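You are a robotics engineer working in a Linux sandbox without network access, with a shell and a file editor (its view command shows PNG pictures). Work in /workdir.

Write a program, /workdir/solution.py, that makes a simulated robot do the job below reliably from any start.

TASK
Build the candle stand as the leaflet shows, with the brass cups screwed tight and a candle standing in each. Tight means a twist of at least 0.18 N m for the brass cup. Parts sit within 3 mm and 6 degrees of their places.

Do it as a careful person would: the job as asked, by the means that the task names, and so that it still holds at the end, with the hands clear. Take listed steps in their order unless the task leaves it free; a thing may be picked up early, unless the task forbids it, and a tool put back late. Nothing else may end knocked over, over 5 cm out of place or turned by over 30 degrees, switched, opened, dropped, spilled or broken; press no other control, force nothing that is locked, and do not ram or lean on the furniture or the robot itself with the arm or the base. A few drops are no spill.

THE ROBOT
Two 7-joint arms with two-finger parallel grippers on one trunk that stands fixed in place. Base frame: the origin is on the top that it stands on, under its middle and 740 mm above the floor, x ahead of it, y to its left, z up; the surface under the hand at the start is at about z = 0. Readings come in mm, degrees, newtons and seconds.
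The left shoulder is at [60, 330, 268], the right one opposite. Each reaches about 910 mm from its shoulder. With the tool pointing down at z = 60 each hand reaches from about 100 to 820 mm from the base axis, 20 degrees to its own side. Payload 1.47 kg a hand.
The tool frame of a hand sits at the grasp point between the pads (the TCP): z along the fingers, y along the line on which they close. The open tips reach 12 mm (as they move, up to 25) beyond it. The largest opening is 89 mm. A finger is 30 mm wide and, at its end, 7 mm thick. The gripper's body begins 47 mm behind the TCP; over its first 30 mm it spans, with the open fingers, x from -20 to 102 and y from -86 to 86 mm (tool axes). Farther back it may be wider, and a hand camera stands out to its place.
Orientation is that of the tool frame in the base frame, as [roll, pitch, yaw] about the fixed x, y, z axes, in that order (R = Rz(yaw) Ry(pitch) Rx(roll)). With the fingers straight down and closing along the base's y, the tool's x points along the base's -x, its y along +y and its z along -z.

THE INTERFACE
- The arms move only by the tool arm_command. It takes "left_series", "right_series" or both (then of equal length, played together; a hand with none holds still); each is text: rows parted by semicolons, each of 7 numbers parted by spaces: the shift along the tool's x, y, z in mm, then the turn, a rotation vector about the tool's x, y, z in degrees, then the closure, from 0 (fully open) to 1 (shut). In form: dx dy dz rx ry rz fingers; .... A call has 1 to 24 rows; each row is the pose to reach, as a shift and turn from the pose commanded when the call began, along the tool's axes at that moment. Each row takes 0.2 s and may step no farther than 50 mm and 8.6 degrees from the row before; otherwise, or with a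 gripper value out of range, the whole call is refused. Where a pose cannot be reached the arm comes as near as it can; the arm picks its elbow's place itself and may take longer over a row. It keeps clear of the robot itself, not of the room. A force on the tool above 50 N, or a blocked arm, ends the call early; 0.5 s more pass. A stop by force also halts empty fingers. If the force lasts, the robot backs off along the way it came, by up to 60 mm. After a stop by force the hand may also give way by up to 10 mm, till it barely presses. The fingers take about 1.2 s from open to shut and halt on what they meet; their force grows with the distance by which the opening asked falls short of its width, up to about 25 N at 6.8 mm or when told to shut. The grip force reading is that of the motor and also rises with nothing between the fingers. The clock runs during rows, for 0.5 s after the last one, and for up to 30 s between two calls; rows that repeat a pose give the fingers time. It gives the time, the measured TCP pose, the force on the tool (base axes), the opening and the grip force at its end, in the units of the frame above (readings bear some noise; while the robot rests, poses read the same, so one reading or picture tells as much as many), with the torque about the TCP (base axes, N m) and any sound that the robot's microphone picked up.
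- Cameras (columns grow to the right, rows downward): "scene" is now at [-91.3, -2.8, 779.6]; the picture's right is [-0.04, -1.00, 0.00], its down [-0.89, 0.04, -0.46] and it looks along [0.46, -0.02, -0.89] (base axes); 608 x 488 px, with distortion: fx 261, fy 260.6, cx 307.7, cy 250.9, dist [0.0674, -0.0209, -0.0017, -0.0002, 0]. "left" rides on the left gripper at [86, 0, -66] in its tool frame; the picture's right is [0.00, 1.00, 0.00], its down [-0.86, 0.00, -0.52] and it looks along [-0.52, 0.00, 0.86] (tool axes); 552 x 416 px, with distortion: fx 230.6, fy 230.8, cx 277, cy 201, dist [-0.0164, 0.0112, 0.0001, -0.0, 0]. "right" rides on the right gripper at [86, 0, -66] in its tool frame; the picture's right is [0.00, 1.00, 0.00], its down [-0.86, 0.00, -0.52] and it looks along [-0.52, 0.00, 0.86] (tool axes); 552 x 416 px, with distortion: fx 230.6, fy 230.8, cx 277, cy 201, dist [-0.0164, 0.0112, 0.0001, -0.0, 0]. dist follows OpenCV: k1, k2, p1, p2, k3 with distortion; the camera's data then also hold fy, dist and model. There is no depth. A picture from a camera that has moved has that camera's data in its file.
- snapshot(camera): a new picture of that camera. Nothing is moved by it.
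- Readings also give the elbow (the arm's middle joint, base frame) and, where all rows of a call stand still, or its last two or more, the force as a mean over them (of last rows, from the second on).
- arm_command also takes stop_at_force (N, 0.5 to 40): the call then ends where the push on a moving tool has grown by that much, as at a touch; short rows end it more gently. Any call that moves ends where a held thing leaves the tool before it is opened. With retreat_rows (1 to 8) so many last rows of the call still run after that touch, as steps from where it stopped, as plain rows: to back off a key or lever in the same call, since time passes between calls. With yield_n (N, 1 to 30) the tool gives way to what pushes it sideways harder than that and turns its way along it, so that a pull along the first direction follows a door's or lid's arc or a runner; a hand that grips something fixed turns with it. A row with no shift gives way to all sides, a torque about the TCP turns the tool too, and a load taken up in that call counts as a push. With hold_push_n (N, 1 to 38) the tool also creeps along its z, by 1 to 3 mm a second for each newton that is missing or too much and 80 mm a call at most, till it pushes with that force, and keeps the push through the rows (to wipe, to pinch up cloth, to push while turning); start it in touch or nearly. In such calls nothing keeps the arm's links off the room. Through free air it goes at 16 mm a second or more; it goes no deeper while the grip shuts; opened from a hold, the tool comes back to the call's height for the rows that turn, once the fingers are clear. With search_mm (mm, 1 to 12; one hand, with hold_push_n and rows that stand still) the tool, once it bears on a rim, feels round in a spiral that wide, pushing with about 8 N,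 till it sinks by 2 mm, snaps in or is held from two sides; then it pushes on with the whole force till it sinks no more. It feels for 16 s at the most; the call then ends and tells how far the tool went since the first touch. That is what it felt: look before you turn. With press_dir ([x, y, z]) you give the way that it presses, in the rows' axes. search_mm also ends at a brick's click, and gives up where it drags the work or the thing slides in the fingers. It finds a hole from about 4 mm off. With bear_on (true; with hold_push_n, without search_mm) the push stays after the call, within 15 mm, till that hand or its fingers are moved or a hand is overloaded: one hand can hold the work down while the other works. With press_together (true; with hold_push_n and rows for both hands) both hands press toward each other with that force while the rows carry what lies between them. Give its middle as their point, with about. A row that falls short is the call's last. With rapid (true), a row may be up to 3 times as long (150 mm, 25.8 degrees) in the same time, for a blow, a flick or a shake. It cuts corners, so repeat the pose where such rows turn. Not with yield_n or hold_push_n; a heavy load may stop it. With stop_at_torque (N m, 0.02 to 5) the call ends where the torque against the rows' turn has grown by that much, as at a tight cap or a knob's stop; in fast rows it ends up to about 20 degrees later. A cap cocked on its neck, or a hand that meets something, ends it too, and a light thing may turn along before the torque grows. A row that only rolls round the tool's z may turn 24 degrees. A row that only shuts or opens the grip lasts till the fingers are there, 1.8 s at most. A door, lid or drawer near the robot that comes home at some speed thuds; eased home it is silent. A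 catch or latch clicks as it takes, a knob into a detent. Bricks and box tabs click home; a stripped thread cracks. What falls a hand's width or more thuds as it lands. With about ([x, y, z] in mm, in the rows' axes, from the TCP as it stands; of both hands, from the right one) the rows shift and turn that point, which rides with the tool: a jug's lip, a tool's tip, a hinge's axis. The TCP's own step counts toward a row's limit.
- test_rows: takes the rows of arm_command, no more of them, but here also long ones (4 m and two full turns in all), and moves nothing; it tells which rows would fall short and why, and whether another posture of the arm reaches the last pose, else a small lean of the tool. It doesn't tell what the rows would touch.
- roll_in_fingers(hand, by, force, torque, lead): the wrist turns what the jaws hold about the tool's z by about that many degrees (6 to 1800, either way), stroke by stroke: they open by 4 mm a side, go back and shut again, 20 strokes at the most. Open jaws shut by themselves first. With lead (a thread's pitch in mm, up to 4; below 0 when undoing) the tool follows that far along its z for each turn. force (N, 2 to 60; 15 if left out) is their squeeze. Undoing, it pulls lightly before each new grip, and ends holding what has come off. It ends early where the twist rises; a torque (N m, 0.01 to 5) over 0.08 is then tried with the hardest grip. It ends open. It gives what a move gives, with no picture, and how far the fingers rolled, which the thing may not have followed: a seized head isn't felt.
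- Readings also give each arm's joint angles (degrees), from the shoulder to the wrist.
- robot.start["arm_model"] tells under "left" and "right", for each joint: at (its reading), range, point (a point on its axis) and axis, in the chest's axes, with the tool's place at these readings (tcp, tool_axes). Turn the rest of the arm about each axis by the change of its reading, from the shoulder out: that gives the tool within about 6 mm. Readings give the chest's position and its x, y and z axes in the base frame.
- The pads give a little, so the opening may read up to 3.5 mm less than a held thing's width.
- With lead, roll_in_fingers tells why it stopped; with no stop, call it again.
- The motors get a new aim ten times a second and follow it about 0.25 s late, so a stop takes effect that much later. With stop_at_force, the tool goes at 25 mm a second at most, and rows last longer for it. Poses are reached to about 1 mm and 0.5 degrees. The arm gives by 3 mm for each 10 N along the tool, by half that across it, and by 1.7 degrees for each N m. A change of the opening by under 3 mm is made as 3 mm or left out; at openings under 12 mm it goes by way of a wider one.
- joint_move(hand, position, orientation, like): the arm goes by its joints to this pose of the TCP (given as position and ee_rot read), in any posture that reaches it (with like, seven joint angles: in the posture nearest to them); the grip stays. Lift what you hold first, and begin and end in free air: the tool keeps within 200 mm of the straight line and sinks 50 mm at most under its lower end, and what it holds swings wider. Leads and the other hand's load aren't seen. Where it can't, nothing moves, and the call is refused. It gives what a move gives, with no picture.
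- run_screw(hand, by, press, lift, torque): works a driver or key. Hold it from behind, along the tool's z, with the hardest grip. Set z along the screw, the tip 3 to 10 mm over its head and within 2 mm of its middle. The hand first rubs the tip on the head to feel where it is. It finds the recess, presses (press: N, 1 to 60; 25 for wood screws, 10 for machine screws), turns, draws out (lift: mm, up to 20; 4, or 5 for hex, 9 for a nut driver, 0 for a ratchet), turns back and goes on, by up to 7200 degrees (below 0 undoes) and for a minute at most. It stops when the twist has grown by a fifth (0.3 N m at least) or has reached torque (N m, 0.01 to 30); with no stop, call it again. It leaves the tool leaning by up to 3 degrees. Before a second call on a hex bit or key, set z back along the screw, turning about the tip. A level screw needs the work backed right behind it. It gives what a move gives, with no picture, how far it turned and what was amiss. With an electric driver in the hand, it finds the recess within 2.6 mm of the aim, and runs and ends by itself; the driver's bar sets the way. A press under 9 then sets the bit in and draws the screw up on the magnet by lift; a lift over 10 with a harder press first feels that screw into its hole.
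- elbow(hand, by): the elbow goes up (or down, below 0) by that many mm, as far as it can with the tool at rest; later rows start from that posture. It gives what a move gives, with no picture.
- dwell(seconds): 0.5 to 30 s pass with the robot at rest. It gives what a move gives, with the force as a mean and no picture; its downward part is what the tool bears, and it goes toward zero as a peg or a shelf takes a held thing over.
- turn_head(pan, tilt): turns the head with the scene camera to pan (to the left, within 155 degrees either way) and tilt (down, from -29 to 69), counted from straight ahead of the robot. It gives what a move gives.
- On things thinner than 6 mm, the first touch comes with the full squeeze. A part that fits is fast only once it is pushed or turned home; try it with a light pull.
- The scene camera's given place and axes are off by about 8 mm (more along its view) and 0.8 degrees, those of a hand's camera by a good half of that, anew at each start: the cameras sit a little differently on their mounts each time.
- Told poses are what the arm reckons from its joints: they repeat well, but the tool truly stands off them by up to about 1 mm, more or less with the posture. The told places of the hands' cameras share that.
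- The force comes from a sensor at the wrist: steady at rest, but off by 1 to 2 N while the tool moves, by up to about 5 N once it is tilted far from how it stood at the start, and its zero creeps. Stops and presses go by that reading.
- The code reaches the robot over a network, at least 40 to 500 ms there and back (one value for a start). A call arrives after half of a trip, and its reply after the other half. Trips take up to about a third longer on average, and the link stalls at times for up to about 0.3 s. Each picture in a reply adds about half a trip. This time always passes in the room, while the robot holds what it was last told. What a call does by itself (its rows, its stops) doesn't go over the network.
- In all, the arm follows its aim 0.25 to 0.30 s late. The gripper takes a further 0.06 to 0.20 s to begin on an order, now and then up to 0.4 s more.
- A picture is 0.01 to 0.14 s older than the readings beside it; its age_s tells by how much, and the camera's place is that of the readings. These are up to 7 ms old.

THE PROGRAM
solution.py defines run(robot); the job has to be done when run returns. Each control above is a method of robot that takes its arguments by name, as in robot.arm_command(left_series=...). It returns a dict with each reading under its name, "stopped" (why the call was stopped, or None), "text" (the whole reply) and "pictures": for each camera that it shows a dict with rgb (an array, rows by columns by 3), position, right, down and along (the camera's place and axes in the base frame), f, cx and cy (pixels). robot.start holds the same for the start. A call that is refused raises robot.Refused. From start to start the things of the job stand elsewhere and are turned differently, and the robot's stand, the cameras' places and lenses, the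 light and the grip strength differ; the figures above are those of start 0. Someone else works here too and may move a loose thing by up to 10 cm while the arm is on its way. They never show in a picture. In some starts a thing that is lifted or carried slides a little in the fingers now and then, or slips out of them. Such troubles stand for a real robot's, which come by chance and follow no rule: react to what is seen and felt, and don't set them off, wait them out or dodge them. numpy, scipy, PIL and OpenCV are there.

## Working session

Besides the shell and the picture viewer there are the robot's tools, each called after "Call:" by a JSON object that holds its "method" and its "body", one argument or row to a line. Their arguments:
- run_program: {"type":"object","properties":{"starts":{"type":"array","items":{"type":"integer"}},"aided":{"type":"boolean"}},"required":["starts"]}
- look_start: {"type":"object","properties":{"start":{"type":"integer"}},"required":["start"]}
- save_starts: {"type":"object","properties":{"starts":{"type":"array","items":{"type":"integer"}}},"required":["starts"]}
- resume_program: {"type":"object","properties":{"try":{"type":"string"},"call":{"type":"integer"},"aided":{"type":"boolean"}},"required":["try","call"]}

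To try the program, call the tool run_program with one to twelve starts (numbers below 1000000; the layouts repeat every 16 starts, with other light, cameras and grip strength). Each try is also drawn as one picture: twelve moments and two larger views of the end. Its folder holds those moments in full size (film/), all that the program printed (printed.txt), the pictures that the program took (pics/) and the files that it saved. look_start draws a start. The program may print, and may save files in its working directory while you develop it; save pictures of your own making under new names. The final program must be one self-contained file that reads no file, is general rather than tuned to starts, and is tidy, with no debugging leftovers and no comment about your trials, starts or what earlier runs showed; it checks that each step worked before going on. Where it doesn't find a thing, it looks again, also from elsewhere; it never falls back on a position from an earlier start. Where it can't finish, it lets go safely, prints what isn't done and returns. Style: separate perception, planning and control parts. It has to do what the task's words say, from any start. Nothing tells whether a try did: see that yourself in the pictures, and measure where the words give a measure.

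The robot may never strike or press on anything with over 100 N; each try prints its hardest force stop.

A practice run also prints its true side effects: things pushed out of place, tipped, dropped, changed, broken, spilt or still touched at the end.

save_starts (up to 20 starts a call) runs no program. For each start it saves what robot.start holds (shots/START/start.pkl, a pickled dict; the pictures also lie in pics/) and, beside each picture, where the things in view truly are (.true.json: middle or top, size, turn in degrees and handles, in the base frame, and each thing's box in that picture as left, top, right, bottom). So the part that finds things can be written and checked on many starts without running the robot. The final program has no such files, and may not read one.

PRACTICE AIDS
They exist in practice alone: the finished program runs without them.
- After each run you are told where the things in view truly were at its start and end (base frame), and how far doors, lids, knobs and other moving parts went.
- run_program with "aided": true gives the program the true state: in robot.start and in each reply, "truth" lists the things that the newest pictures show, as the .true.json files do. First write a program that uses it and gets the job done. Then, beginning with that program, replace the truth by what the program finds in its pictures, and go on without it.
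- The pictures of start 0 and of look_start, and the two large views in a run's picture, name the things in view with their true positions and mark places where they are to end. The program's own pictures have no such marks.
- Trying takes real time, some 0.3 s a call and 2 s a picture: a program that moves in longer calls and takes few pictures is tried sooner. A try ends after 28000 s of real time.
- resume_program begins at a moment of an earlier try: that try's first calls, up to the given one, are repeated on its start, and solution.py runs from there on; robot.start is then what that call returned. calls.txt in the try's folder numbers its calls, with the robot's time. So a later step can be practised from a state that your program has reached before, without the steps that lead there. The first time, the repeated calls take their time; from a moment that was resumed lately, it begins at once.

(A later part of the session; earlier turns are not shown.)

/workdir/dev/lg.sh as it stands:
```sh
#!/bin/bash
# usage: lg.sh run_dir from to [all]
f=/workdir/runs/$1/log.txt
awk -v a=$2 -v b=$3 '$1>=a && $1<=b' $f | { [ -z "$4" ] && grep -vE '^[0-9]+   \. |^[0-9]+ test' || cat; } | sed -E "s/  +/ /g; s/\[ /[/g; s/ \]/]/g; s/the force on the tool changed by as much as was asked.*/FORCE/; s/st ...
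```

Call:
{"method": "run_program", "body": {
  "starts": [0,1,2,3,4,5,6,7],
  "aided": true
}}

```text
start 0: the program ran to its end; ended at 480 s after 336 calls; force stops 0; side effects: none; picture: runs/010_start0/film.png
truly, at the start (base frame, mm): candle stand base middle [306.0, 33.0, 83.0], turned -91.0 degrees; pine knob middle [441.0, 206.0, 26.0], turned 90.0 degrees; white ball middle [445.0, -123.0, 27.0], turned -44.0 degrees; pine knob middle [375.0, 378.0, 26.0], turned -29.0 degrees; grey disc middle [204.0, -231.0, 16.0], turned -90.0 degrees; white ball middle [375.0, -365.0, 27.0], turned 177.0 degrees; grey disc middle [279.0, 242.0, 19.0], turned 176.0 degrees; pine knob middle [163.0, -64.0, 17.0], turned 148.0 degrees; white ball middle [112.0, 86.0, 19.0], turned -120.0 degrees; red candle middle [509.0, -199.0, 68.0], turned -91.0 degrees; red candle middle [508.0, -259.0, 68.0], turned -91.0 degrees; red candle middle [508.0, -319.0, 68.0], turned -91.0 degrees; brass cup middle [423.0, 137.0, 27.0], turned 108.0 degrees; brass cup middle [485.0, 97.0, 27.0], turned 8.0 degrees; brass cup middle [513.0, 184.0, 27.0], turned -174.0 degrees; candle stand work board middle [391.0, 33.0, 15.0], turned -91.0 degrees
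truly, at the end (base frame, mm): candle stand base middle [305.0, 33.0, 83.0], turned -91.0 degrees; pine knob middle [303.0, -67.0, 54.0], turned 79.0 degrees; white ball middle [304.0, -67.0, 89.0], turned -15.0 degrees; pine knob middle [304.0, 33.0, 54.0], turned -83.0 degrees; grey disc middle [305.0, 33.0, 137.0], turned -137.0 degrees; white ball middle [307.0, 133.0, 89.0], turned -122.0 degrees; grey disc middle [305.0, 33.0, 81.0], turned 162.0 degrees; pine knob middle [307.0, 133.0, 54.0], turned 170.0 degrees; white ball middle [305.0, 33.0, 109.0], turned 148.0 degrees; red candle middle [509.0, -199.0, 68.0], turned -91.0 degrees; red candle middle [508.0, -259.0, 68.0], turned -91.0 degrees; red candle middle [508.0, -319.0, 68.0], turned -91.0 degrees; brass cup middle [303.0, -67.0, 125.0], turned 74.0 degrees; brass cup middle [485.0, 97.0, 27.0], turned 8.0 degrees; brass cup middle [513.0, 184.0, 27.0], turned -174.0 degrees
Giving up: a move was refused (series must be text of numbers, spaces and semicolons).
Not done: the cup on the outer rod.
Not done: the cup on the outer rod.
Not done: the cup on the middle rod.
Not done: the candle on the outer rod.
Not done: the candle on the outer rod.
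Not done: the candle on the middle rod.
t 480 wall 816 cpu 36|390 refused|403 refused|415 refused|428 refused|440 refused|452 refused|465 refused|477 refused

start 1: the program ran to its end; ended at 529 s after 378 calls; force stops 0; side effects: none; picture: runs/010_start1/film.png
truly, at the start (base frame, mm): candle stand base middle [139.0, 16.0, 81.0], turned -107.0 degrees; pine knob middle [336.0, -111.0, 26.0], turned 5.0 degrees; white ball middle [431.0, -128.0, 27.0], turned 12.0 degrees; pine knob middle [352.0, 239.0, 26.0], turned 131.0 degrees; grey disc middle [243.0, -316.0, 19.0], turned 46.0 degrees; white ball middle [393.0, -270.0, 27.0], turned 170.0 degrees; grey disc middle [223.0, 361.0, 19.0], turned 39.0 degrees; pine knob middle [-22.0, 102.0, 17.0], turned 74.0 degrees; white ball middle [269.0, -93.0, 27.0], turned 18.0 degrees; red candle middle [457.0, -254.0, 68.0], turned -90.0 degrees; red candle middle [457.0, -314.0, 68.0], turned -90.0 degrees; red candle middle [457.0, -374.0, 68.0], turned -90.0 degrees; brass cup middle [374.0, 80.0, 27.0], turned -151.0 degrees; brass cup middle [419.0, 192.0, 27.0], turned 81.0 degrees; brass cup middle [433.0, -26.0, 27.0], turned 158.0 degrees; candle stand work board middle [337.0, -24.0, 15.0], turned -90.0 degrees
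truly, at the end (base frame, mm): candle stand base middle [179.0, 15.0, 83.0], turned -95.0 degrees; pine knob middle [170.0, -85.0, 54.0], turned -8.0 degrees; white ball middle [170.0, -85.0, 89.0], turned -23.0 degrees; pine knob middle [189.0, 114.0, 54.0], turned 127.0 degrees; grey disc middle [179.0, 16.0, 81.0], turned 54.0 degrees; white ball middle [179.0, 15.0, 109.0], turned 74.0 degrees; grey disc middle [179.0, 15.0, 137.0], turned 34.0 degrees; pine knob middle [179.0, 15.0, 54.0], turned -94.0 degrees; white ball middle [189.0, 114.0, 89.0], turned 49.0 degrees; red candle middle [457.0, -254.0, 68.0], turned -90.0 degrees; red candle middle [457.0, -314.0, 68.0], turned -90.0 degrees; red candle middle [457.0, -374.0, 68.0], turned -90.0 degrees; brass cup middle [374.0, 80.0, 27.0], turned -151.0 degrees; brass cup middle [170.0, -84.0, 125.0], turned 21.0 degrees; brass cup middle [433.0, -26.0, 27.0], turned 158.0 degrees
Giving up: a move was refused (series must be text of numbers, spaces and semicolons).
Not done: the cup on the outer rod.
Not done: the cup on the outer rod.
Not done: the cup on the middle rod.
Not done: the candle on the outer rod.
Not done: the candle on the outer rod.
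Not done: the candle on the middle rod.
t 529 wall 892 cpu 41|207 the fingers did not close properly on the ball|252 the ball is not where it was|446 refused|458 refused|469 refused|481 refused|492 refused|503 refused

start 2: the program ran to its end; ended at 622 s after 402 calls; force stops 0; side effects: none; picture: runs/010_start2/film.png
truly, at the start (base frame, mm): candle stand base middle [302.0, -74.0, 83.0], turned -90.0 degrees; pine knob middle [396.0, 72.0, 26.0], turned 129.0 degrees; white ball middle [543.0, -94.0, 27.0], turned -160.0 degrees; pine knob middle [376.0, 189.0, 26.0], turned -16.0 degrees; grey disc middle [200.0, -61.0, 15.0], turned -112.0 degrees; white ball middle [352.0, -410.0, 27.0], turned 30.0 degrees; grey disc middle [304.0, 304.0, 19.0], turned -115.0 degrees; pine knob middle [248.0, 158.0, 26.0], turned -179.0 degrees; white ball middle [95.0, -244.0, 18.0], turned -172.0 degrees; red candle middle [507.0, -304.0, 68.0], turned -90.0 degrees; red candle middle [507.0, -364.0, 68.0], turned -90.0 degrees; red candle middle [507.0, -424.0, 68.0], turned -90.0 degrees; brass cup middle [504.0, -256.0, 27.0], turned 73.0 degrees; brass cup middle [510.0, 63.0, 27.0], turned 64.0 degrees; brass cup middle [434.0, -59.0, 27.0], turned 28.0 degrees; candle stand work board middle [387.0, -74.0, 15.0], turned -90.0 degrees
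truly, at the end (base frame, mm): candle stand base middle [302.0, -74.0, 83.0], turned -90.0 degrees; pine knob middle [302.0, 26.0, 54.0], turned 112.0 degrees; white ball middle [302.0, 27.0, 89.0], turned 90.0 degrees; pine knob middle [303.0, -174.0, 54.0], turned -53.0 degrees; grey disc middle [200.0, -61.0, 15.0], turned -112.0 degrees; white ball middle [302.0, -174.0, 89.0], turned 74.0 degrees; grey disc middle [302.0, -74.0, 81.0], turned -134.0 degrees; pine knob middle [301.0, -74.0, 54.0], turned 153.0 degrees; white ball middle [386.0, 168.0, 28.0], turned -152.0 degrees; red candle middle [507.0, -304.0, 68.0], turned -90.0 degrees; red candle middle [507.0, -364.0, 68.0], turned -90.0 degrees; red candle middle [507.0, -424.0, 68.0], turned -90.0 degrees; brass cup middle [504.0, -256.0, 27.0], turned 73.0 degrees; brass cup middle [510.0, 63.0, 27.0], turned 64.0 degrees; brass cup middle [434.0, -59.0, 27.0], turned 28.0 degrees
Giving up: the ball has turned in the fingers.
Not done: the ball on the middle rod.
Not done: the disc on the middle rod.
Not done: the cup on the outer rod.
Not done: the cup on the outer rod.
Not done: the cup on the middle rod.
Not done: the candle on the outer rod.
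Not done: the candle on the outer rod.
Not done: the candle on the middle rod.
t 622 wall 839 cpu 70|253 the left hand cannot get at the ball that way|263 the ball is not where it was|322 the ball is not where it was|381 the ball is not where it was|439 the ball is not where it was|494 the ball is not where it was|562 the ball has turned in the fingers|601 the ball has turned in the fingers

start 3: the program ran to its end; ended at 551 s after 351 calls; force stops 0; side effects: none; picture: runs/010_start3/film.png
truly, at the start (base frame, mm): candle stand base middle [305.0, -105.0, 83.0], turned -7.0 degrees; pine knob middle [349.0, 187.0, 26.0], turned -61.0 degrees; white ball middle [473.0, -203.0, 27.0], turned 13.0 degrees; pine knob middle [375.0, 292.0, 26.0], turned 51.0 degrees; grey disc middle [205.0, -354.0, 17.0], turned 61.0 degrees; white ball middle [419.0, -403.0, 27.0], turned 9.0 degrees; grey disc middle [204.0, 47.0, 16.0], turned -61.0 degrees; pine knob middle [100.0, 43.0, 17.0], turned 153.0 degrees; white ball middle [303.0, -370.0, 27.0], turned -163.0 degrees; red candle middle [507.0, -254.0, 68.0], turned -90.0 degrees; red candle middle [507.0, -314.0, 68.0], turned -90.0 degrees; red candle middle [507.0, -374.0, 68.0], turned -90.0 degrees; brass cup middle [487.0, 115.0, 27.0], turned -167.0 degrees; brass cup middle [377.0, -212.0, 27.0], turned -111.0 degrees; brass cup middle [507.0, -84.0, 27.0], turned -128.0 degrees; candle stand work board middle [387.0, -24.0, 15.0], turned -90.0 degrees
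truly, at the end (base frame, mm): candle stand base middle [304.0, -108.0, 83.0], turned -9.0 degrees; pine knob middle [402.0, -124.0, 54.0], turned -64.0 degrees; white ball middle [304.0, -108.0, 109.0], turned -24.0 degrees; pine knob middle [206.0, -92.0, 54.0], turned -19.0 degrees; grey disc middle [304.0, -108.0, 137.0], turned 56.0 degrees; white ball middle [403.0, -124.0, 89.0], turned 61.0 degrees; grey disc middle [303.0, -108.0, 81.0], turned -24.0 degrees; pine knob middle [304.0, -108.0, 54.0], turned 132.0 degrees; white ball middle [206.0, -92.0, 89.0], turned -94.0 degrees; red candle middle [507.0, -254.0, 68.0], turned -90.0 degrees; red candle middle [507.0, -314.0, 68.0], turned -90.0 degrees; red candle middle [507.0, -374.0, 68.0], turned -90.0 degrees; brass cup middle [402.0, -124.0, 125.0], turned 130.0 degrees; brass cup middle [377.0, -212.0, 27.0], turned -111.0 degrees; brass cup middle [507.0, -84.0, 27.0], turned -128.0 degrees
Giving up: a move was refused (series must be text of numbers, spaces and semicolons).
Not done: the cup on the outer rod.
Not done: the cup on the outer rod.
Not done: the cup on the middle rod.
Not done: the candle on the outer rod.
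Not done: the candle on the outer rod.
Not done: the candle on the middle rod.
t 550 wall 915 cpu 41|75 the knob is not where it was|452 refused|466 refused|479 refused|492 refused|506 refused|519 refused|533 refused

start 4: the program ran to its end; ended at 736 s after 446 calls; force stops 0; side effects: none; picture: runs/010_start4/film.png
truly, at the start (base frame, mm): candle stand base middle [302.0, -124.0, 83.0], turned -90.0 degrees; pine knob middle [473.0, 27.0, 26.0], turned -50.0 degrees; white ball middle [433.0, -261.0, 27.0], turned -116.0 degrees; pine knob middle [483.0, 142.0, 26.0], turned 79.0 degrees; grey disc middle [120.0, -132.0, 10.0], turned 68.0 degrees; white ball middle [440.0, -396.0, 27.0], turned 11.0 degrees; grey disc middle [241.0, 252.0, 19.0], turned -176.0 degrees; pine knob middle [196.0, -92.0, 20.0], turned -117.0 degrees; white ball middle [305.0, -519.0, 27.0], turned -44.0 degrees; red candle middle [507.0, -354.0, 68.0], turned -90.0 degrees; red candle middle [507.0, -414.0, 68.0], turned -90.0 degrees; red candle middle [507.0, -474.0, 68.0], turned -90.0 degrees; brass cup middle [499.0, -108.0, 27.0], turned -100.0 degrees; brass cup middle [439.0, -45.0, 27.0], turned 81.0 degrees; brass cup middle [549.0, -246.0, 27.0], turned -98.0 degrees; candle stand work board middle [387.0, -124.0, 15.0], turned -90.0 degrees
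truly, at the end (base frame, mm): candle stand base middle [302.0, -124.0, 83.0], turned -90.0 degrees; pine knob middle [303.0, -225.0, 54.0], turned -57.0 degrees; white ball middle [303.0, -225.0, 89.0], turned -102.0 degrees; pine knob middle [303.0, -25.0, 54.0], turned 37.0 degrees; grey disc middle [303.0, -124.0, 81.0], turned 69.0 degrees; white ball middle [303.0, -125.0, 109.0], turned -151.0 degrees; grey disc middle [302.0, -125.0, 137.0], turned 153.0 degrees; pine knob middle [302.0, -125.0, 54.0], turned -29.0 degrees; white ball middle [302.0, -25.0, 89.0], turned 78.0 degrees; red candle middle [507.0, -354.0, 68.0], turned -90.0 degrees; red candle middle [507.0, -414.0, 68.0], turned -90.0 degrees; red candle middle [507.0, -474.0, 68.0], turned -90.0 degrees; brass cup middle [499.0, -108.0, 27.0], turned -100.0 degrees; brass cup middle [302.0, -224.0, 125.0], turned 71.0 degrees; brass cup middle [549.0, -246.0, 27.0], turned -98.0 degrees
Giving up: a move was refused (series must be text of numbers, spaces and semicolons).
Not done: the cup on the outer rod.
Not done: the cup on the outer rod.
Not done: the cup on the middle rod.
Not done: the candle on the outer rod.
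Not done: the candle on the outer rod.
Not done: the candle on the middle rod.
t 736 wall 1165 cpu 48|73 the knob is not where it was|313 the ball on the outer rod did not go on|394 the ball on the outer rod did not go on|438 the left hand cannot get at the disc that way|632 refused|648 refused|662 refused|676 refused

start 5: the program ran to its end; ended at 402 s after 285 calls; force stops 0; side effects: none; picture: runs/010_start5/film.png
truly, at the start (base frame, mm): candle stand base middle [238.0, -5.0, 83.0], turned 112.0 degrees; pine knob middle [463.0, 176.0, 26.0], turned 7.0 degrees; white ball middle [458.0, -23.0, 27.0], turned 157.0 degrees; pine knob middle [419.0, 277.0, 26.0], turned -102.0 degrees; grey disc middle [249.0, -292.0, 19.0], turned 61.0 degrees; white ball middle [552.0, -458.0, 27.0], turned 72.0 degrees; grey disc middle [144.0, 210.0, 10.0], turned -8.0 degrees; pine knob middle [199.0, 319.0, 21.0], turned 65.0 degrees; white ball middle [263.0, -417.0, 27.0], turned 162.0 degrees; red candle middle [507.0, -254.0, 68.0], turned -90.0 degrees; red candle middle [507.0, -314.0, 68.0], turned -90.0 degrees; red candle middle [507.0, -374.0, 68.0], turned -90.0 degrees; brass cup middle [526.0, -170.0, 27.0], turned -134.0 degrees; brass cup middle [482.0, 50.0, 27.0], turned -139.0 degrees; brass cup middle [530.0, -18.0, 27.0], turned -159.0 degrees; candle stand work board middle [387.0, -24.0, 15.0], turned -90.0 degrees
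truly, at the end (base frame, mm): candle stand base middle [263.0, -5.0, 83.0], turned 94.0 degrees; pine knob middle [270.0, -105.0, 54.0], turned -47.0 degrees; white ball middle [256.0, 95.0, 89.0], turned 172.0 degrees; pine knob middle [256.0, 95.0, 54.0], turned -140.0 degrees; grey disc middle [263.0, -5.0, 81.0], turned 85.0 degrees; white ball middle [270.0, -105.0, 89.0], turned 135.0 degrees; grey disc middle [144.0, 210.0, 10.0], turned -8.0 degrees; pine knob middle [263.0, -4.0, 54.0], turned 77.0 degrees; white ball middle [263.0, -4.0, 109.0], turned -107.0 degrees; red candle middle [507.0, -254.0, 68.0], turned -90.0 degrees; red candle middle [507.0, -314.0, 68.0], turned -90.0 degrees; red candle middle [507.0, -374.0, 68.0], turned -90.0 degrees; brass cup middle [526.0, -170.0, 27.0], turned -134.0 degrees; brass cup middle [482.0, 50.0, 27.0], turned -139.0 degrees; brass cup middle [530.0, -18.0, 27.0], turned -159.0 degrees
Giving up: the right hand cannot get at the disc that way.
Not done: the disc on the middle rod.
Not done: the cup on the outer rod.
Not done: the cup on the outer rod.
Not done: the cup on the middle rod.
Not done: the candle on the outer rod.
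Not done: the candle on the outer rod.
Not done: the candle on the middle rod.
t 402 wall 598 cpu 49|268 the right hand cannot get at the disc that way|274 the right hand cannot get at the disc that way|277 the right hand cannot get at the disc that way|356 the right hand cannot get at the disc that way|361 the right hand cannot get at the disc that way|370 the right hand cannot get at the disc that way|374 the right hand cannot get at the disc that way|382 the right hand cannot get at the disc that way

start 6: the program ran to its end; ended at 674 s after 500 calls; force stops 0; side effects: none; picture: runs/010_start6/film.png
truly, at the start (base frame, mm): candle stand base middle [194.0, 23.0, 81.0], turned 66.0 degrees; pine knob middle [472.0, 65.0, 26.0], turned 88.0 degrees; white ball middle [536.0, -90.0, 27.0], turned 100.0 degrees; pine knob middle [420.0, 270.0, 26.0], turned 24.0 degrees; grey disc middle [273.0, -359.0, 19.0], turned 105.0 degrees; white ball middle [476.0, -448.0, 27.0], turned -41.0 degrees; grey disc middle [300.0, 330.0, 19.0], turned 35.0 degrees; pine knob middle [223.0, 268.0, 26.0], turned 28.0 degrees; white ball middle [142.0, -198.0, 18.0], turned -170.0 degrees; red candle middle [514.0, -249.0, 68.0], turned -90.0 degrees; red candle middle [514.0, -309.0, 68.0], turned -90.0 degrees; red candle middle [515.0, -369.0, 68.0], turned -90.0 degrees; brass cup middle [416.0, 140.0, 27.0], turned -118.0 degrees; brass cup middle [393.0, -219.0, 27.0], turned 133.0 degrees; brass cup middle [525.0, -152.0, 27.0], turned 162.0 degrees; candle stand work board middle [392.0, -20.0, 15.0], turned -90.0 degrees
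truly, at the end (base frame, mm): candle stand base middle [229.0, 22.0, 83.0], turned 91.0 degrees; pine knob middle [229.0, 22.0, 54.0], turned 137.0 degrees; white ball middle [227.0, 122.0, 89.0], turned -64.0 degrees; pine knob middle [232.0, -77.0, 54.0], turned -43.0 degrees; grey disc middle [229.0, 23.0, 137.0], turned 121.0 degrees; white ball middle [232.0, -78.0, 89.0], turned -73.0 degrees; grey disc middle [230.0, 23.0, 81.0], turned -23.0 degrees; pine knob middle [227.0, 122.0, 54.0], turned 33.0 degrees; white ball middle [229.0, 23.0, 109.0], turned 100.0 degrees; red candle middle [514.0, -249.0, 68.0], turned -90.0 degrees; red candle middle [514.0, -309.0, 68.0], turned -90.0 degrees; red candle middle [515.0, -369.0, 68.0], turned -90.0 degrees; brass cup middle [231.0, -77.0, 125.0], turned -98.0 degrees; brass cup middle [393.0, -219.0, 27.0], turned 133.0 degrees; brass cup middle [525.0, -152.0, 27.0], turned 162.0 degrees
Giving up: a move was refused (series must be text of numbers, spaces and semicolons).
Not done: the cup on the outer rod.
Not done: the cup on the outer rod.
Not done: the cup on the middle rod.
Not done: the candle on the outer rod.
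Not done: the candle on the outer rod.
Not done: the candle on the middle rod.
t 674 wall 1160 cpu 67|84 the knob is not where it was|124 the knob is not where it was|194 the left hand cannot get at the ball that way|201 the left hand cannot get at the ball that way|208 the left hand cannot get at the ball that way|211 the left hand cannot get at the ball that way|285 the ball on the outer rod did not go on|324 the left hand cannot get at the ball that way

start 7: the program ran to its end; ended at 142 s after 101 calls; force stops 0; side effects: none; picture: runs/010_start7/film.png
truly, at the start (base frame, mm): candle stand base middle [252.0, 76.0, 83.0], turned -90.0 degrees; pine knob middle [425.0, 155.0, 26.0], turned 6.0 degrees; white ball middle [447.0, -93.0, 27.0], turned 28.0 degrees; pine knob middle [374.0, 396.0, 26.0], turned 167.0 degrees; grey disc middle [103.0, 22.0, 10.0], turned 58.0 degrees; white ball middle [402.0, -207.0, 27.0], turned -21.0 degrees; grey disc middle [250.0, 337.0, 19.0], turned 149.0 degrees; pine knob middle [113.0, 180.0, 17.0], turned 66.0 degrees; white ball middle [62.0, -146.0, 18.0], turned 110.0 degrees; red candle middle [457.0, -154.0, 68.0], turned -90.0 degrees; red candle middle [457.0, -214.0, 68.0], turned -90.0 degrees; red candle middle [457.0, -274.0, 68.0], turned -90.0 degrees; brass cup middle [371.0, 251.0, 27.0], turned -158.0 degrees; brass cup middle [365.0, -36.0, 27.0], turned 163.0 degrees; brass cup middle [447.0, 94.0, 27.0], turned 42.0 degrees; candle stand leaflet middle [624.0, 95.0, 133.0], turned -90.0 degrees
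truly, at the end (base frame, mm): candle stand base middle [252.0, 76.0, 83.0], turned -90.0 degrees; pine knob middle [251.0, -24.0, 54.0], turned -10.0 degrees; white ball middle [447.0, -93.0, 27.0], turned 28.0 degrees; pine knob middle [374.0, 396.0, 26.0], turned 167.0 degrees; grey disc middle [103.0, 22.0, 10.0], turned 58.0 degrees; white ball middle [402.0, -207.0, 27.0], turned -21.0 degrees; grey disc middle [250.0, 337.0, 19.0], turned 149.0 degrees; pine knob middle [113.0, 180.0, 17.0], turned 66.0 degrees; white ball middle [62.0, -146.0, 18.0], turned 110.0 degrees; red candle middle [457.0, -154.0, 68.0], turned -90.0 degrees; red candle middle [457.0, -214.0, 68.0], turned -90.0 degrees; red candle middle [457.0, -274.0, 68.0], turned -90.0 degrees; brass cup middle [371.0, 251.0, 27.0], turned -158.0 degrees; brass cup middle [365.0, -36.0, 27.0], turned 163.0 degrees; brass cup middle [447.0, 94.0, 27.0], turned 42.0 degrees
Giving up: the right hand cannot get at the knob that way.
Not done: the knob on the outer rod.
Not done: the knob on the middle rod.
Not done: the ball on the outer rod.
Not done: the ball on the outer rod.
Not done: the disc on the middle rod.
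Not done: the ball on the middle rod.
Not done: the disc on the middle rod.
Not done: the cup on the outer rod.
Not done: the cup on the outer rod.
Not done: the cup on the middle rod.
Not done: the candle on the outer rod.
Not done: the candle on the outer rod.
Not done: the candle on the middle rod.
t 142 wall 211 cpu 36|104 the right hand cannot get at the knob that way|110 the right hand cannot get at the knob that way|114 the right hand cannot get at the knob that way|119 the right hand cannot get at the knob that way|123 the right hand cannot get at the knob that way|127 the right hand cannot get at the knob that way|135 the right hand cannot get at the knob that way|138 the right hand cannot get at the knob that way
```

```bash
cd /workdir; W=230 dev/lg.sh 010_start0 325 404 | grep -v "pic " | head -70
```

```text
327 refit cup [421.9 137.1 26.8] [0. 0.1 0.] tilt 0/0 q 0.91
329 refit cup [422. 136.9 26.9] [0.1 -0.2 0.1] tilt 0/0 q 0.99
339 held cup [0.2 0.6 22.9] [0. 0.6 0.] pitch 0.0/0.4 q 0.86 at [305.8 -67.2 206.9] w 28.1 28.1
339 track [-0.6 0.7 0.] [0.1 0. 0.] sup 0.83 1.00 rod [304.8 -66.7 37.]
342 held cup [0.3 0.5 22.9] [0.2 -0.2 0.] pitch 0.4/0.4 q 0.80 at [305.2 -66.8 158.3] w 28.1 28.1
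342 track [0.1 -0.2 0.] [0.1 0. 0.] sup 0.89 0.99 rod [305.2 -67. 37.]
346 caught at 0.4
349 engage 5.2
349 held cup [0.1 0.7 22.9] [-0.2 0.2 0.] pitch 0.4/0.8 q 0.89 at [304.2 -67.2 128.8] w 28.1 28.1
349 track [0.8 -0.4 0.] [0. -0. 0.] sup 0.99 0.99 rod [305.2 -67.4 37.]
349 off [0.2 1.]
352 stroke at 138 z 151.2 [-2.1 -1.8 4.1] [0.2 0. 0.] 28.1 [45. 5. 14. 125. -1. 50. -139.] None
362 stroke at 138 z 150.7 [-2.2 -1.3 0.9] [0.1 0. 0.] 28.4 [37. 5. 21. 125. -2. 50. -139.] None
371 stroke at 138 z 149.9 [-2.1 -1.1 0.5] [0.3 0.1 -0.] 28.1 [32. 5. 26. 125. -2. 50. -138.] None
380 stroke at 138 z 150.4 [0. -0.2 0.2] [0.1 0. -0.] 28.4 [29. 5. 30. 125. -3. 50. -138.] None
389 stroke at 55 z 150.9 [-0.6 2.5 1.2] [0.1 -0.1 -0.] 28.1 [31. 5. 28. 125. -2. 50. -55.] row 10: the torque grew by the amount asked; th
390 SETBACK refused series must be text of numbers, spaces and semicolons
395 track [-2.1 0.9 0.] [-0. 0. 0.] sup 0.88 0.96 rod [303.5 -66.5 37.]
395 rod-check cup on the outer rod q 0.91 h -0.2
395 best q 0.91 -0.16725002075673678
402 stroke at 14 z 148.6 [1.3 -1.5 -0.2] [0.1 -0. -0.3] 28.1 [30. 6. 29. 125. -3. 50. -13.] row 3: the torque grew by the amount asked; the
403 SETBACK refused series must be text of numbers, spaces and semicolons
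```

```bash
cd /workdir; W=330 dev/lg.sh 010_start7 70 125 all | head -50
```

```text
72 . 33 arm_c l [426.1, 154.5, 35.5] w 54.1 F [0.1, 0.1, 0.0] q [24 10 1 142 0 28 -19] {force: 6}
73 . 34 arm_c l [426.0, 154.6, 35.5] w 36.3 F [-0.2, 0.4, 0.0] q [24 10 1 142 0 28 -19] 
74 . 35 arm_c l [426.3, 154.3, 90.8] w 36.3 F [-0.1, 0.0, -0.1] q [24 1 2 141 0 38 -20] 
76 . 36 arm_c l [426.0, 154.5, 229.7] w 36.3 F [-0.2, 0.2, -0.1] q [24 -12 2 129 0 63 -20] 
78 . 37 joint l [252.0, -24.4, 230.0] w 36.3 F [0.3, 0.3, 0.0] q [59 -13 2 130 1 62 1] 
78 test every row is in reach
78 pic 17 l base[252, 76, 83] y-90 T0 knob[252, -23, 221] y-9 T1
78 held knob [0.1 -0.1 9.5] [-0.3 -0.1 -0.] pitch 0.0/0.2 q 0.81 at [252.1 -24.4 220.5] w 36.3 36.3
78 track [0.2 -1.2 0.] [-0.1 -0. 0.] sup 0.85 0.72 rod [253.1 -25.1 37.]
79 . 39 arm_c l [253.1, -24.7, 167.8] w 36.3 F [0.1, 0.0, -0.2] q [59 -8 3 136 1 52 1] 
79 pic 18 l base[252, 76, 83] y-90 T0 knob[252, -24, 158] y-9 T0
79 held knob [0.3 0. 9.6] [0.2 0.1 0.] pitch 0.2/0.3 q 0.71 at [253.2 -25. 158.2] w 36.3 36.3
79 track [0.2 -0.3 0.] [-0.2 0.1 0.] sup 0.84 0.78 rod [253. -25.2 37.]
81 . 41 arm_c l [252.9, -24.9, 145.3] w 36.3 F [0.0, -0.1, -0.2] q [58 -6 3 138 0 48 1] {force: 3}
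83 . 42 arm_c l [253.3, -25.5, 141.7] w 36.3 F [-0.4, 0.2, -0.3] q [58 -6 3 138 0 47 1] {force: 3} row 7: FORCE
83 caught at 0.9
86 . 43 arm_c l [252.7, -24.2, 127.8] w 36.3 F [-0.8, -0.5, 0.3] q [58 -4 3 140 0 44 1] {hold_push_n: 3, yield_n: 2}
86 engage 14.8
86 pic 19 l base[252, 76, 83] y-90 T0 knob[252, -23, 119] y-9 T0
86 held knob [0.4 0.1 9.6] [0.1 0. 0.] pitch 0.3/0.2 q 0.73 at [252.9 -24.6 118.2] w 36.3 36.3
86 track [0.5 -1.1 0.] [0. -0. 0.] sup 0.82 0.77 rod [253.5 -26.4 37.]
86 off [1.8 0.6]
89 . 45 arm_c l [252.6, -25.0, 79.2] w 36.3 F [-0.1, -0.1, -0.2] q [58 2 4 142 0 36 2] {force: 4, yield_n: 2}
89 lower: rest 0.6 of 64.0 False
90 . 46 arm_c l [252.6, -25.0, 79.1] w 49.9 F [0.0, 0.3, 0.0] q [58 2 4 142 0 36 2] 
92 . 47 arm_c l [253.0, -24.5, 185.2] w 49.9 F [-0.1, -0.1, -0.2] q [57 -10 4 135 1 54 1] 
92 pic 20 l base[252, 76, 83] y-90 T0 knob[251, -24, 54] y-10 T0
92 track [-0.3 1.1 0.] [-0.2 0. 0.] sup 0.84 0.78 rod [252.7 -25.3 37.]
92 rod-check knob on the outer rod q 0.74 h 0.6
92 best q 0.74 0.5930237381847762
92 SEATED knob on the outer rod 0.6
92 . 49 arm_c l [253.1, -24.7, 200.0] w 49.9 F [-0.1, 0.0, -0.4] q [57 -11 4 133 1 57 1] 
92 FETCH knob [113.2 180.3 16.8] tilt 0 right cost 1.7 lean 0 pitch 0 [0. 0. 9.6] True
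96 . 50 joint l [449.6, 401.2, 450.7] w 49.9 F [0.1, 0.0, -0.5] q [-9 -11 -1 92 0 99 -10] 
98 . 51 joint r [449.9, -131.3, 449.3] w 88.8 F [0.4, -0.3, 0.0] q [24 -3 3 84 0 100 7] 
98 REFUSED it found no way there; nothing moved [84. 8.2 0. 106.7 -0. 65.1 24.]
100 . 52 joint r [281.7, 94.5, 339.8] w 88.8 F [0.1, -0.1, -0.5] q [41 0 21 99 0 81 2] 
100 REFUSED it found no way there; nothing moved [84. 8.2 0. 106.7 -0. 65.1 24.]
102 . 53 joint r [267.6, 137.1, 285.3] w 88.8 F [0.0, -0.1, -0.1] q [64 6 2 100 0 74 6] 
102 REFUSED it found no way there; nothing moved [84. 8.2 0. 106.7 -0. 65.1 24.]
104 . 54 joint r [191.1, 158.1, 257.1] w 88.8 F [0.0, -0.2, 0.4] q [68 6 7 105 0 69 16] 
104 REFUSED it found no way there; nothing moved [84. 8.2 0. 106.7 -0. 65.1 24.]
104 SETBACK the right hand cannot get at the knob that way
104 FETCH knob [113.2 180.3 16.8] tilt 0 right cost 1.3 lean 0 pitch 0 [0. 0. 9.6] True
104 REFUSED it found no way there; nothing moved [84. 8.2 0. 106.7 -0. 65.1 54.]
108 . 55 joint r [191.1, 158.2, 257.0] w 88.8 F [0.1, -0.4, 0.1] q [68 6 7 105 -1 69 16] 
108 REFUSED it found no way there; nothing moved [84. 8.2 0. 106.7 -0. 65.1 54.]
109 . 56 joint r [191.2, 158.1, 257.0] w 88.8 F [0.2, -0.5, -0.1] q [68 6 7 105 -1 69 16] 
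109 REFUSED it found no way there; nothing moved [84. 8.2 0. 106.7 -0. 65.1 54.]
110 . 57 joint r [191.2, 158.1, 257.0] w 88.8 F [0.4, -0.2, 0.1] q [68 6 7 105 -1 69 16] 
```

```bash
cd /workdir; grep -h -B0 -E "REFUSED|cannot get" runs/010_start*/log.txt | cut -c1-150 | sort | uniq -c | sort -k2 -n | head -70; for s in 2 4 5 6; do echo "== $s"; grep -E "FETCH|SETBACK|SEATED|test [^e]" runs/010_start$s/log.txt | cut -c1-200| head -0; done
```

```text
     92 --
      1 98 REFUSED it found no way there; nothing moved [ 84.    8.2   0.  106.7  -0.   65.1  24. ]
      1 100 REFUSED it found no way there; nothing moved [ 84.    8.2   0.  106.7  -0.   65.1  24. ]
      1 102 REFUSED it found no way there; nothing moved [ 84.    8.2   0.  106.7  -0.   65.1  24. ]
      1 104 REFUSED it found no way there; nothing moved [ 84.    8.2   0.  106.7  -0.   65.1  24. ]
      1 104 REFUSED it found no way there; nothing moved [ 84.    8.2   0.  106.7  -0.   65.1  54. ]
      1 104 SETBACK the right hand cannot get at the knob that way
      1 108 REFUSED it found no way there; nothing moved [ 84.    8.2   0.  106.7  -0.   65.1  54. ]
      1 109 REFUSED it found no way there; nothing moved [ 84.    8.2   0.  106.7  -0.   65.1  54. ]
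      1 110 REFUSED it found no way there; nothing moved [ 74.9   5.8   0.  105.2  -0.   69.  -65.1]
      1 110 REFUSED it found no way there; nothing moved [ 82.8   3.3   0.  108.3  -0.   68.4 -57.2]
      1 110 REFUSED it found no way there; nothing moved [ 84.    6.6  -0.   95.5  -0.   77.9 -56. ]
      1 110 REFUSED it found no way there; nothing moved [ 84.    8.2   0.  106.7  -0.   65.1  54. ]
      1 110 SETBACK the right hand cannot get at the knob that way
      1 114 REFUSED it found no way there; nothing moved [ 75.6   2.   -0.  112.6  -0.   65.4 -64.4]
      1 114 REFUSED it found no way there; nothing moved [ 84.    8.2   0.  106.7  -0.   65.1 -66. ]
      1 114 REFUSED it found no way there; nothing moved [ 84.    8.2   0.  106.7  -0.   65.1 -95.9]
      1 114 SETBACK the right hand cannot get at the knob that way
      1 118 REFUSED it found no way there; nothing moved [ 84.    8.2   0.  106.7  -0.   65.1 -95.9]
      1 119 REFUSED it found no way there; nothing moved [  84.1    8.2    0.   106.7   -0.    65.1 -125.9]
      1 119 REFUSED it found no way there; nothing moved [ 84.    8.2   0.  106.7  -0.   65.1 -95.9]
      1 119 SETBACK the right hand cannot get at the knob that way
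      1 122 REFUSED it found no way there; nothing moved [  84.1    8.2    0.   106.7   -0.    65.1 -125.9]
      1 123 REFUSED it found no way there; nothing moved [  82.1    7.6    0.   107.3   -0.    65.1 -137.9]
      1 123 REFUSED it found no way there; nothing moved [  84.1    8.2    0.   106.7   -0.    65.1 -125.9]
      1 123 REFUSED it found no way there; nothing moved [  84.1    8.2    0.   106.7   -0.    65.1 -135.9]
      1 123 REFUSED it found no way there; nothing moved [  84.1    8.2    0.   106.7   -0.    65.1 -155.9]
      1 123 REFUSED it found no way there; nothing moved [  88.1    5.7    0.   109.5   -0.    64.8 -131.9]
      1 123 SETBACK the right hand cannot get at the knob that way
      1 127 REFUSED it found no way there; nothing moved [  84.1    8.2    0.   106.7   -0.    65.1 -155.9]
      1 127 SETBACK the right hand cannot get at the knob that way
      1 132 REFUSED it found no way there; nothing moved [ 76.4  10.4   0.  103.8  -0.   65.8  16.4]
      1 132 REFUSED it found no way there; nothing moved [ 80.1   9.1  -0.  105.6  -0.   65.3  60.1]
      1 132 REFUSED it found no way there; nothing moved [ 84.    8.2  -0.  106.7  -0.   65.1  84.1]
      1 135 REFUSED it found no way there; nothing moved [ 80.1   9.1  -0.  105.6  -0.   65.3 100.1]
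      1 135 REFUSED it found no way there; nothing moved [ 84.    8.2  -0.  106.7  -0.   65.1  84.1]
      1 135 REFUSED it found no way there; nothing moved [ 84.    8.2  -0.  106.7  -0.   65.1 114.1]
      1 135 SETBACK the right hand cannot get at the knob that way
      1 138 REFUSED it found no way there; nothing moved [ 81.2   8.8   0.  105.9  -0.   65.3 101.2]
      1 138 REFUSED it found no way there; nothing moved [ 84.    8.2  -0.  106.7  -0.   65.1 114.1]
      1 138 SETBACK the right hand cannot get at the knob that way
      1 188 REFUSED it found no way there; nothing moved [ 81.1  12.4  -0.  101.3   0.   66.4   6. ]
      1 192 REFUSED it found no way there; nothing moved [ 81.1  12.4  -0.  101.3   0.   66.4   6. ]
      1 193 REFUSED it found no way there; nothing moved [ 81.1  12.4  -0.  101.3   0.   66.4   6. ]
      1 194 REFUSED it found no way there; nothing moved [ 79.5   9.1  -0.  105.6   0.   65.3  19.5]
      1 194 REFUSED it found no way there; nothing moved [ 81.1  12.4  -0.  101.2   0.   66.4  36. ]
      1 194 REFUSED it found no way there; nothing moved [ 81.1  12.4  -0.  101.3   0.   66.4   6. ]
      1 194 SETBACK the left hand cannot get at the ball that way
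      1 199 REFUSED it found no way there; nothing moved [ 81.1  12.4  -0.  101.2   0.   66.4  36. ]
      1 201 REFUSED it found no way there; nothing moved [ 81.1  12.4   0.  101.2   0.   66.4  66. ]
      1 201 REFUSED it found no way there; nothing moved [ 81.1  12.4  -0.  101.2   0.   66.4  36. ]
      1 201 SETBACK the left hand cannot get at the ball that way
      1 205 REFUSED it found no way there; nothing moved [ 81.1  12.4   0.  101.2   0.   66.4  66. ]
      1 206 REFUSED it found no way there; nothing moved [ 81.1  12.4   0.  101.2   0.   66.4  66. ]
      1 208 REFUSED it found no way there; nothing moved [ 81.1  12.4   0.  101.2   0.   66.4  66. ]
      1 208 REFUSED it found no way there; nothing moved [ 81.1  12.4   0.  101.2   0.   66.4  96. ]
      1 208 REFUSED it found no way there; nothing moved [ 84.7  11.5   0.  102.4   0.   66.1 104.7]
      1 208 SETBACK the left hand cannot get at the ball that way
      1 211 REFUSED it found no way there; nothing moved [ 81.1  12.4   0.  101.2   0.   66.4  96. ]
      1 211 REFUSED it found no way there; nothing moved [ 82.9  11.9  -0.  101.8   0.   66.3 102.8]
      1 211 SETBACK the left hand cannot get at the ball that way
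      1 249 REFUSED it found no way there; nothing moved [ 82.3   7.3   0.  114.   20.4  42.3 129.1]
      1 250 REFUSED it found no way there; nothing moved [ 82.3   7.3   0.  114.   20.4  42.3 129.1]
      1 252 REFUSED it found no way there; nothing moved [ 82.3   7.3   0.  114.   20.4  42.3 129.1]
      1 253 REFUSED it found no way there; nothing moved [ 82.3   7.3   0.  114.   20.4  42.3 129.1]
      1 253 SETBACK the left hand cannot get at the ball that way
      1 263 REFUSED it found no way there; nothing moved [81.1 14.6 -0.  98.2  0.  67.2  6.1]
      1 266 REFUSED it found no way there; nothing moved [81.1 14.6 -0.  98.2  0.  67.2  6.1]
      1 267 REFUSED it found no way there; nothing moved [81.1 14.6 -0.  98.2  0.  67.2  6.1]
      1 268 REFUSED it found no way there; nothing moved [81.1 14.6 -0.  98.2  0.  67.2  6.1]
== 2
== 4
== 5
== 6
```

```bash
cd /workdir; for s in 2 4 5 6; do echo "== $s"; grep -E "FETCH|SETBACK|SEATED|test [^e]" runs/010_start$s/log.txt | grep -v refused | sed -E 's/  +/ /g' | cut -c1-190| head -38; done
```

```text
== 2
41 FETCH knob [376. 189.1 26. ] tilt 0 left cost 1.4 lean 0 pitch 0 [0. 0. 9.6] True
85 SEATED knob on the outer rod -0.2
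86 FETCH knob [395.7 71.7 25.8] tilt 0 left cost 1.0 lean 0 pitch 0 [0. 0. 9.6] True
116 SEATED knob on the outer rod 0.3
117 FETCH knob [248. 158.2 26.7] tilt 0 right cost 1.4 lean 0 pitch 0 [0. 0. 9.6] True
149 SEATED knob on the middle rod 1.2
149 FETCH ball [ 352.6 -409. 26.8] tilt 0 right cost 2.4 lean 0 pitch 0 [0. 0. 9.7] True
178 SEATED ball on the outer rod 0.1
179 FETCH ball [544.1 -92.9 27.2] tilt 0 right cost 2.0 lean 0 pitch 0 [0. 0. 9.7] True
211 SEATED ball on the outer rod 0.1
212 FETCH disc [303.9 304.1 18.9] tilt 0 right cost 2.2 lean 0 pitch 0 [ 0. 0. 15.7] True
242 SEATED disc on the middle rod 1.8
242 FETCH ball [ 95.4 -243.2 17.8] tilt 0 left cost 7.4 lean 23 pitch 23 [-0. 0. 15.2] True
253 SETBACK the left hand cannot get at the ball that way
253 FETCH ball [ 95.4 -243.2 17.8] tilt 0 right cost 9.4 lean 38 pitch 38 [ 0. 0. 16.7] True
263 SETBACK the ball is not where it was
310 FETCH ball [ 95.3 -243.3 17.6] tilt 0 right cost 9.4 lean 38 pitch 38 [ 0. 0. 16.7] True
322 SETBACK the ball is not where it was
369 FETCH ball [ 95.3 -243.1 17.7] tilt 0 right cost 9.4 lean 38 pitch 38 [ 0. 0. 16.7] True
381 SETBACK the ball is not where it was
427 FETCH ball [ 95.9 -243.4 17.9] tilt 0 right cost 9.4 lean 38 pitch 38 [ 0. 0. 16.7] True
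439 SETBACK the ball is not where it was
482 FETCH ball [ 95.5 -243.2 17.7] tilt 0 right cost 9.4 lean 38 pitch 38 [ 0. 0. 16.7] True
494 SETBACK the ball is not where it was
540 FETCH ball [ 95.8 -243.1 17.8] tilt 0 right cost 9.4 lean 38 pitch 38 [ 0. 0. 16.7] True
562 SETBACK the ball has turned in the fingers
581 FETCH ball [388.2 168.9 29. ] tilt 90 right cost 9.8 lean 52 pitch 38 [ 0. 0. 15.2] True
601 SETBACK the ball has turned in the fingers
== 4
51 FETCH knob [482.6 142.9 26.1] tilt 0 left cost 1.7 lean 0 pitch 0 [0. 0. 9.6] True
73 SETBACK the knob is not where it was
75 FETCH knob [472.8 27.6 25.9] tilt 0 left cost 1.6 lean 0 pitch 0 [0. 0. 9.6] True
113 SEATED knob on the outer rod 0.1
115 FETCH knob [473.9 232.7 26. ] tilt 0 left cost 1.1 lean 0 pitch 0 [0. 0. 9.6] True
153 SEATED knob on the outer rod -0.5
154 FETCH knob [194.8 -91.9 20.5] tilt 26 left cost 4.0 lean 26 pitch 0 [4. 0. 9.6] True
189 SEATED knob on the middle rod -1.4
189 FETCH ball [ 431.9 -260.3 26.8] tilt 0 right cost 2.1 lean 0 pitch 0 [0. 0. 9.7] True
227 SEATED ball on the outer rod -0.1
228 FETCH ball [ 304.7 -518.4 27. ] tilt 0 right cost 1.4 lean 0 pitch 0 [0. 0. 9.7] True
313 SETBACK the ball on the outer rod did not go on
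313 FETCH ball [427.9 58.1 27. ] tilt 0 right cost 0.4 lean 0 pitch 0 [0. 0. 9.7] True
394 SETBACK the ball on the outer rod did not go on
394 FETCH ball [428.1 58. 27. ] tilt 0 right cost 0.4 lean 0 pitch 0 [0. 0. 9.7] True
426 SEATED ball on the outer rod -0.3
428 FETCH disc [ 118.9 -132.4 10.3] tilt 0 left cost 1.4 lean 0 pitch 0 [ 0. 0. 15.7] True
438 SETBACK the left hand cannot get at the disc that way
438 FETCH disc [ 118.9 -132.4 10.3] tilt 0 left cost 0.9 lean 0 pitch 0 [ 0. 0. 15.7] True
474 SEATED disc on the middle rod 0.4
474 FETCH ball [ 439.5 -394.8 26.6] tilt 0 right cost 4.0 lean 0 pitch 0 [ 0. 0. 16.7] True
517 SEATED ball on the middle rod -0.3
517 FETCH disc [241.2 252.3 19. ] tilt 0 right cost 1.4 lean 0 pitch 0 [ 0. 0. 15.7] True
552 SEATED disc on the middle rod 0.1
552 FETCH cup [438.8 -44.6 27.3] tilt 0 left cost 1.5 lean 0 pitch 0 [ 0. 0. 22.6] True
== 5
80 FETCH knob [462.6 176.9 26. ] tilt 0 left cost 1.3 lean 0 pitch 0 [0. 0. 9.6] True
113 SEATED knob on the outer rod -0.1
114 FETCH knob [418.6 277.7 25.9] tilt 0 left cost 1.9 lean 0 pitch 0 [0. 0. 9.6] True
146 SEATED knob on the outer rod -0.1
147 FETCH knob [199. 319.2 19.1] tilt 43 right cost 13.4 lean 0 pitch 43 [4.2 0. 9.4] True
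192 SEATED knob on the middle rod -0.6
192 FETCH ball [ 552.4 -457.4 26.3] tilt 0 right cost 1.1 lean 0 pitch 0 [0. 0. 9.7] True
226 SEATED ball on the outer rod -0.4
227 FETCH ball [458.3 -21.4 26.6] tilt 0 right cost 0.4 lean 0 pitch 0 [0. 0. 9.7] True
262 SEATED ball on the outer rod -0.2
263 FETCH disc [144.7 209.9 9.8] tilt 0 right cost 0.9 lean 0 pitch 0 [ 0. 0. 15.7] True
268 SETBACK the right hand cannot get at the disc that way
268 FETCH disc [144.7 209.9 9.8] tilt 0 right cost 1.6 lean 0 pitch 0 [ 0. 0. 15.7] True
274 SETBACK the right hand cannot get at the disc that way
274 FETCH disc [144.7 209.9 9.8] tilt 0 right cost 1.9 lean 0 pitch 0 [ 0. 0. 15.7] True
277 SETBACK the right hand cannot get at the disc that way
277 FETCH disc [ 249.9 -291.6 18.8] tilt 0 left cost 2.1 lean 0 pitch 0 [ 0. 0. 15.7] True
314 SEATED disc on the middle rod 0.7
314 FETCH ball [ 263.8 -416.3 26.8] tilt 0 right cost 5.6 lean 7 pitch 7 [ 0. 0. 12.7] True
350 SEATED ball on the middle rod -0.8
350 FETCH disc [144.7 209.9 9.8] tilt 0 right cost 1.8 lean 0 pitch 0 [ 0. 0. 15.7] True
356 SETBACK the right hand cannot get at the disc that way
356 FETCH disc [144.7 209.9 9.8] tilt 0 right cost 2.9 lean 0 pitch 0 [ 0. 0. 15.7] True
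361 SETBACK the right hand cannot get at the disc that way
361 FETCH disc [144.7 209.9 9.8] tilt 0 right cost 3.7 lean 0 pitch 0 [ 0. 0. 15.7] True
370 SETBACK the right hand cannot get at the disc that way
370 FETCH disc [144.7 209.9 9.8] tilt 0 right cost 3.6 lean 0 pitch 0 [ 0. 0. 15.7] True
374 SETBACK the right hand cannot get at the disc that way
374 FETCH disc [144.7 209.9 9.8] tilt 0 right cost 4.6 lean 0 pitch 0 [ 0. 0. 15.7] True
382 SETBACK the right hand cannot get at the disc that way
382 FETCH disc [144.7 209.9 9.8] tilt 0 right cost 7.6 lean 15 pitch 15 [-8. 0. 16.7] True
390 SETBACK the right hand cannot get at the disc that way
390 FETCH disc [144.7 209.9 9.8] tilt 0 right cost 6.9 lean 15 pitch 15 [ 8. 0. 16.7] True
393 SETBACK the right hand cannot get at the disc that way
393 FETCH disc [144.7 209.9 9.8] tilt 0 right cost 7.2 lean 15 pitch 15 [ 8. 0. 16.7] True
400 SETBACK the right hand cannot get at the disc that way
== 6
78 FETCH knob [473. 64.5 25.9] tilt 0 left cost 0.9 lean 0 pitch 0 [0. 0. 9.6] True
84 SETBACK the knob is not where it was
86 FETCH knob [421. 270.3 26.1] tilt 0 left cost 1.0 lean 0 pitch 0 [0. 0. 9.6] True
116 SEATED knob on the outer rod -0.0
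117 FETCH knob [490.2 78.3 25.9] tilt 0 right cost 1.7 lean 0 pitch 0 [0. 0. 9.6] True
124 SETBACK the knob is not where it was
124 FETCH knob [224.1 267.5 26. ] tilt 0 right cost 1.5 lean 0 pitch 0 [0. 0. 9.6] True
155 SEATED knob on the outer rod 1.0
156 FETCH knob [523.4 102.4 26. ] tilt 0 left cost 2.3 lean 0 pitch 0 [0. 0. 9.6] True
188 SEATED knob on the middle rod -0.7
188 FETCH ball [ 143.3 -198.1 18. ] tilt 0 left cost 0.4 lean 0 pitch 0 [0. 0. 9.7] True
194 SETBACK the left hand cannot get at the ball that way
194 FETCH ball [ 143.3 -198.1 18. ] tilt 0 left cost 0.4 lean 0 pitch 0 [0. 0. 9.7] True
201 SETBACK the left hand cannot get at the ball that way
201 FETCH ball [ 143.3 -198.1 18. ] tilt 0 left cost 0.8 lean 0 pitch 0 [0. 0. 9.7] True
208 SETBACK the left hand cannot get at the ball that way
208 FETCH ball [ 143.3 -198.1 18. ] tilt 0 left cost 1.1 lean 0 pitch 0 [0. 0. 9.7] True
211 SETBACK the left hand cannot get at the ball that way
211 FETCH ball [ 476.6 -448.1 26.4] tilt 0 right cost 1.5 lean 0 pitch 0 [0. 0. 9.7] True
285 SETBACK the ball on the outer rod did not go on
285 FETCH ball [371.8 -37.9 27. ] tilt 0 left cost 0.8 lean 0 pitch 0 [0. 0. 9.7] True
319 SEATED ball on the outer rod -0.1
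320 FETCH ball [ 143.3 -198.1 18. ] tilt 0 left cost 2.7 lean 0 pitch 0 [0. 0. 9.7] True
324 SETBACK the left hand cannot get at the ball that way
324 FETCH ball [ 143.3 -198.1 18. ] tilt 0 left cost 2.8 lean 0 pitch 0 [0. 0. 9.7] True
327 SETBACK the left hand cannot get at the ball that way
327 FETCH ball [ 143.3 -198.1 18. ] tilt 0 left cost 3.2 lean 0 pitch 0 [0. 0. 9.7] True
332 SETBACK the left hand cannot get at the ball that way
332 FETCH ball [ 143.3 -198.1 18. ] tilt 0 left cost 4.4 lean 0 pitch 0 [0. 0. 9.7] True
340 SETBACK the left hand cannot get at the ball that way
340 FETCH ball [ 143.3 -198.1 18. ] tilt 0 left cost 3.3 lean 0 pitch 0 [0. 0. 9.7] True
340 SETBACK the left hand cannot get at the ball that way
340 FETCH ball [ 143.3 -198.1 18. ] tilt 0 left cost 4.7 lean 15 pitch 15 [ 0. 0. 12.7] True
348 SETBACK the left hand cannot get at the ball that way
348 FETCH ball [ 143.3 -198.1 18. ] tilt 0 left cost 4.8 lean 15 pitch 15 [ 0. 0. 12.7] True
351 test left hand would fall short: row 1, 2 (row 1: the arm would meet the other arm; short by 106.0 mm and 0.0 degrees; another posture of the arm reaches the last pose)
351 SETBACK the left hand cannot get at the ball that way
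351 FETCH ball [536.6 -89.9 26.7] tilt 0 right cost 5.2 lean 0 pitch 0 [ 0. 0. 16.7] True
```

```bash
cd /workdir; W=200 dev/lg.sh 010_start4 244 300 | head -60
```

```text
250 pic 44 r base[302, -124, 83] y-90 T0 knob[302, -24, 54] y37 T0 ball[301, -25, 221] y46 T0
250 held ball [1.4 0.2 9.2] [0.6 0.2 -0.1] pitch 0.2/12.7 q 0.86 at [301.2 -24.6 220.6] w 37.6 37.6
250 track [0. 1. 0.] [-0. -0. 0.] sup 0.89 0.93 rod [301. -23.4 37.]
253 pic 45 r base[302, -124, 83] y-90 T0 knob[302, -24, 54] y37 T0 ball[301, -25, 159] y46 T13
253 held ball [1.2 -0. 9.3] [-0.2 -0.2 0.1] pitch 12.7/11.8 q 0.86 at [301. -24.1 159.2] w 37.6 37.6
253 track [-0.1 -0.2 0.] [-0. -0.1 0.] sup 0.79 0.81 rod [300.9 -23.7 37.]
257 caught at -1.2
260 caught at -1.1
263 engage -1.4
266 pic 46 r base[302, -124, 83] y-90 T0 knob[302, -24, 54] y37 T0 ball[302, -24, 157] y46 T11
266 held ball [1.1 -0.1 9.4] [-0.1 -0. 0.1] pitch 11.8/11.5 q 0.89 at [302.2 -23.5 157.] w 37.6 37.6
266 track [-0. -0.1 0.] [0. -0. 0.] sup 0.73 0.75 rod [301. -23.8 37.]
269 caught at -0.9
272 caught at -0.9
276 engage -1.2
278 pic 47 r base[302, -124, 83] y-90 T0 knob[302, -24, 54] y37 T0 ball[303, -25, 157] y46 T11
278 held ball [1.6 0.1 9.5] [0.5 0.1 0.1] pitch 11.5/12.2 q 0.84 at [303. -23.2 157.3] w 37.6 37.6
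278 track [0.2 0.1 0.] [-0. -0.1 0.] sup 0.73 0.78 rod [301.2 -23.7 37.]
282 caught at -1.0
286 caught at -0.9
289 engage -1.2
290 pic 48 r base[302, -124, 83] y-90 T0 knob[302, -24, 54] y37 T0 ball[301, -25, 138] y46 T12
290 held ball [0.9 0.3 9.5] [-0.7 0.3 0.] pitch 12.2/12.1 q 0.85 at [300.5 -24.5 138.1] w 37.6 37.6
```

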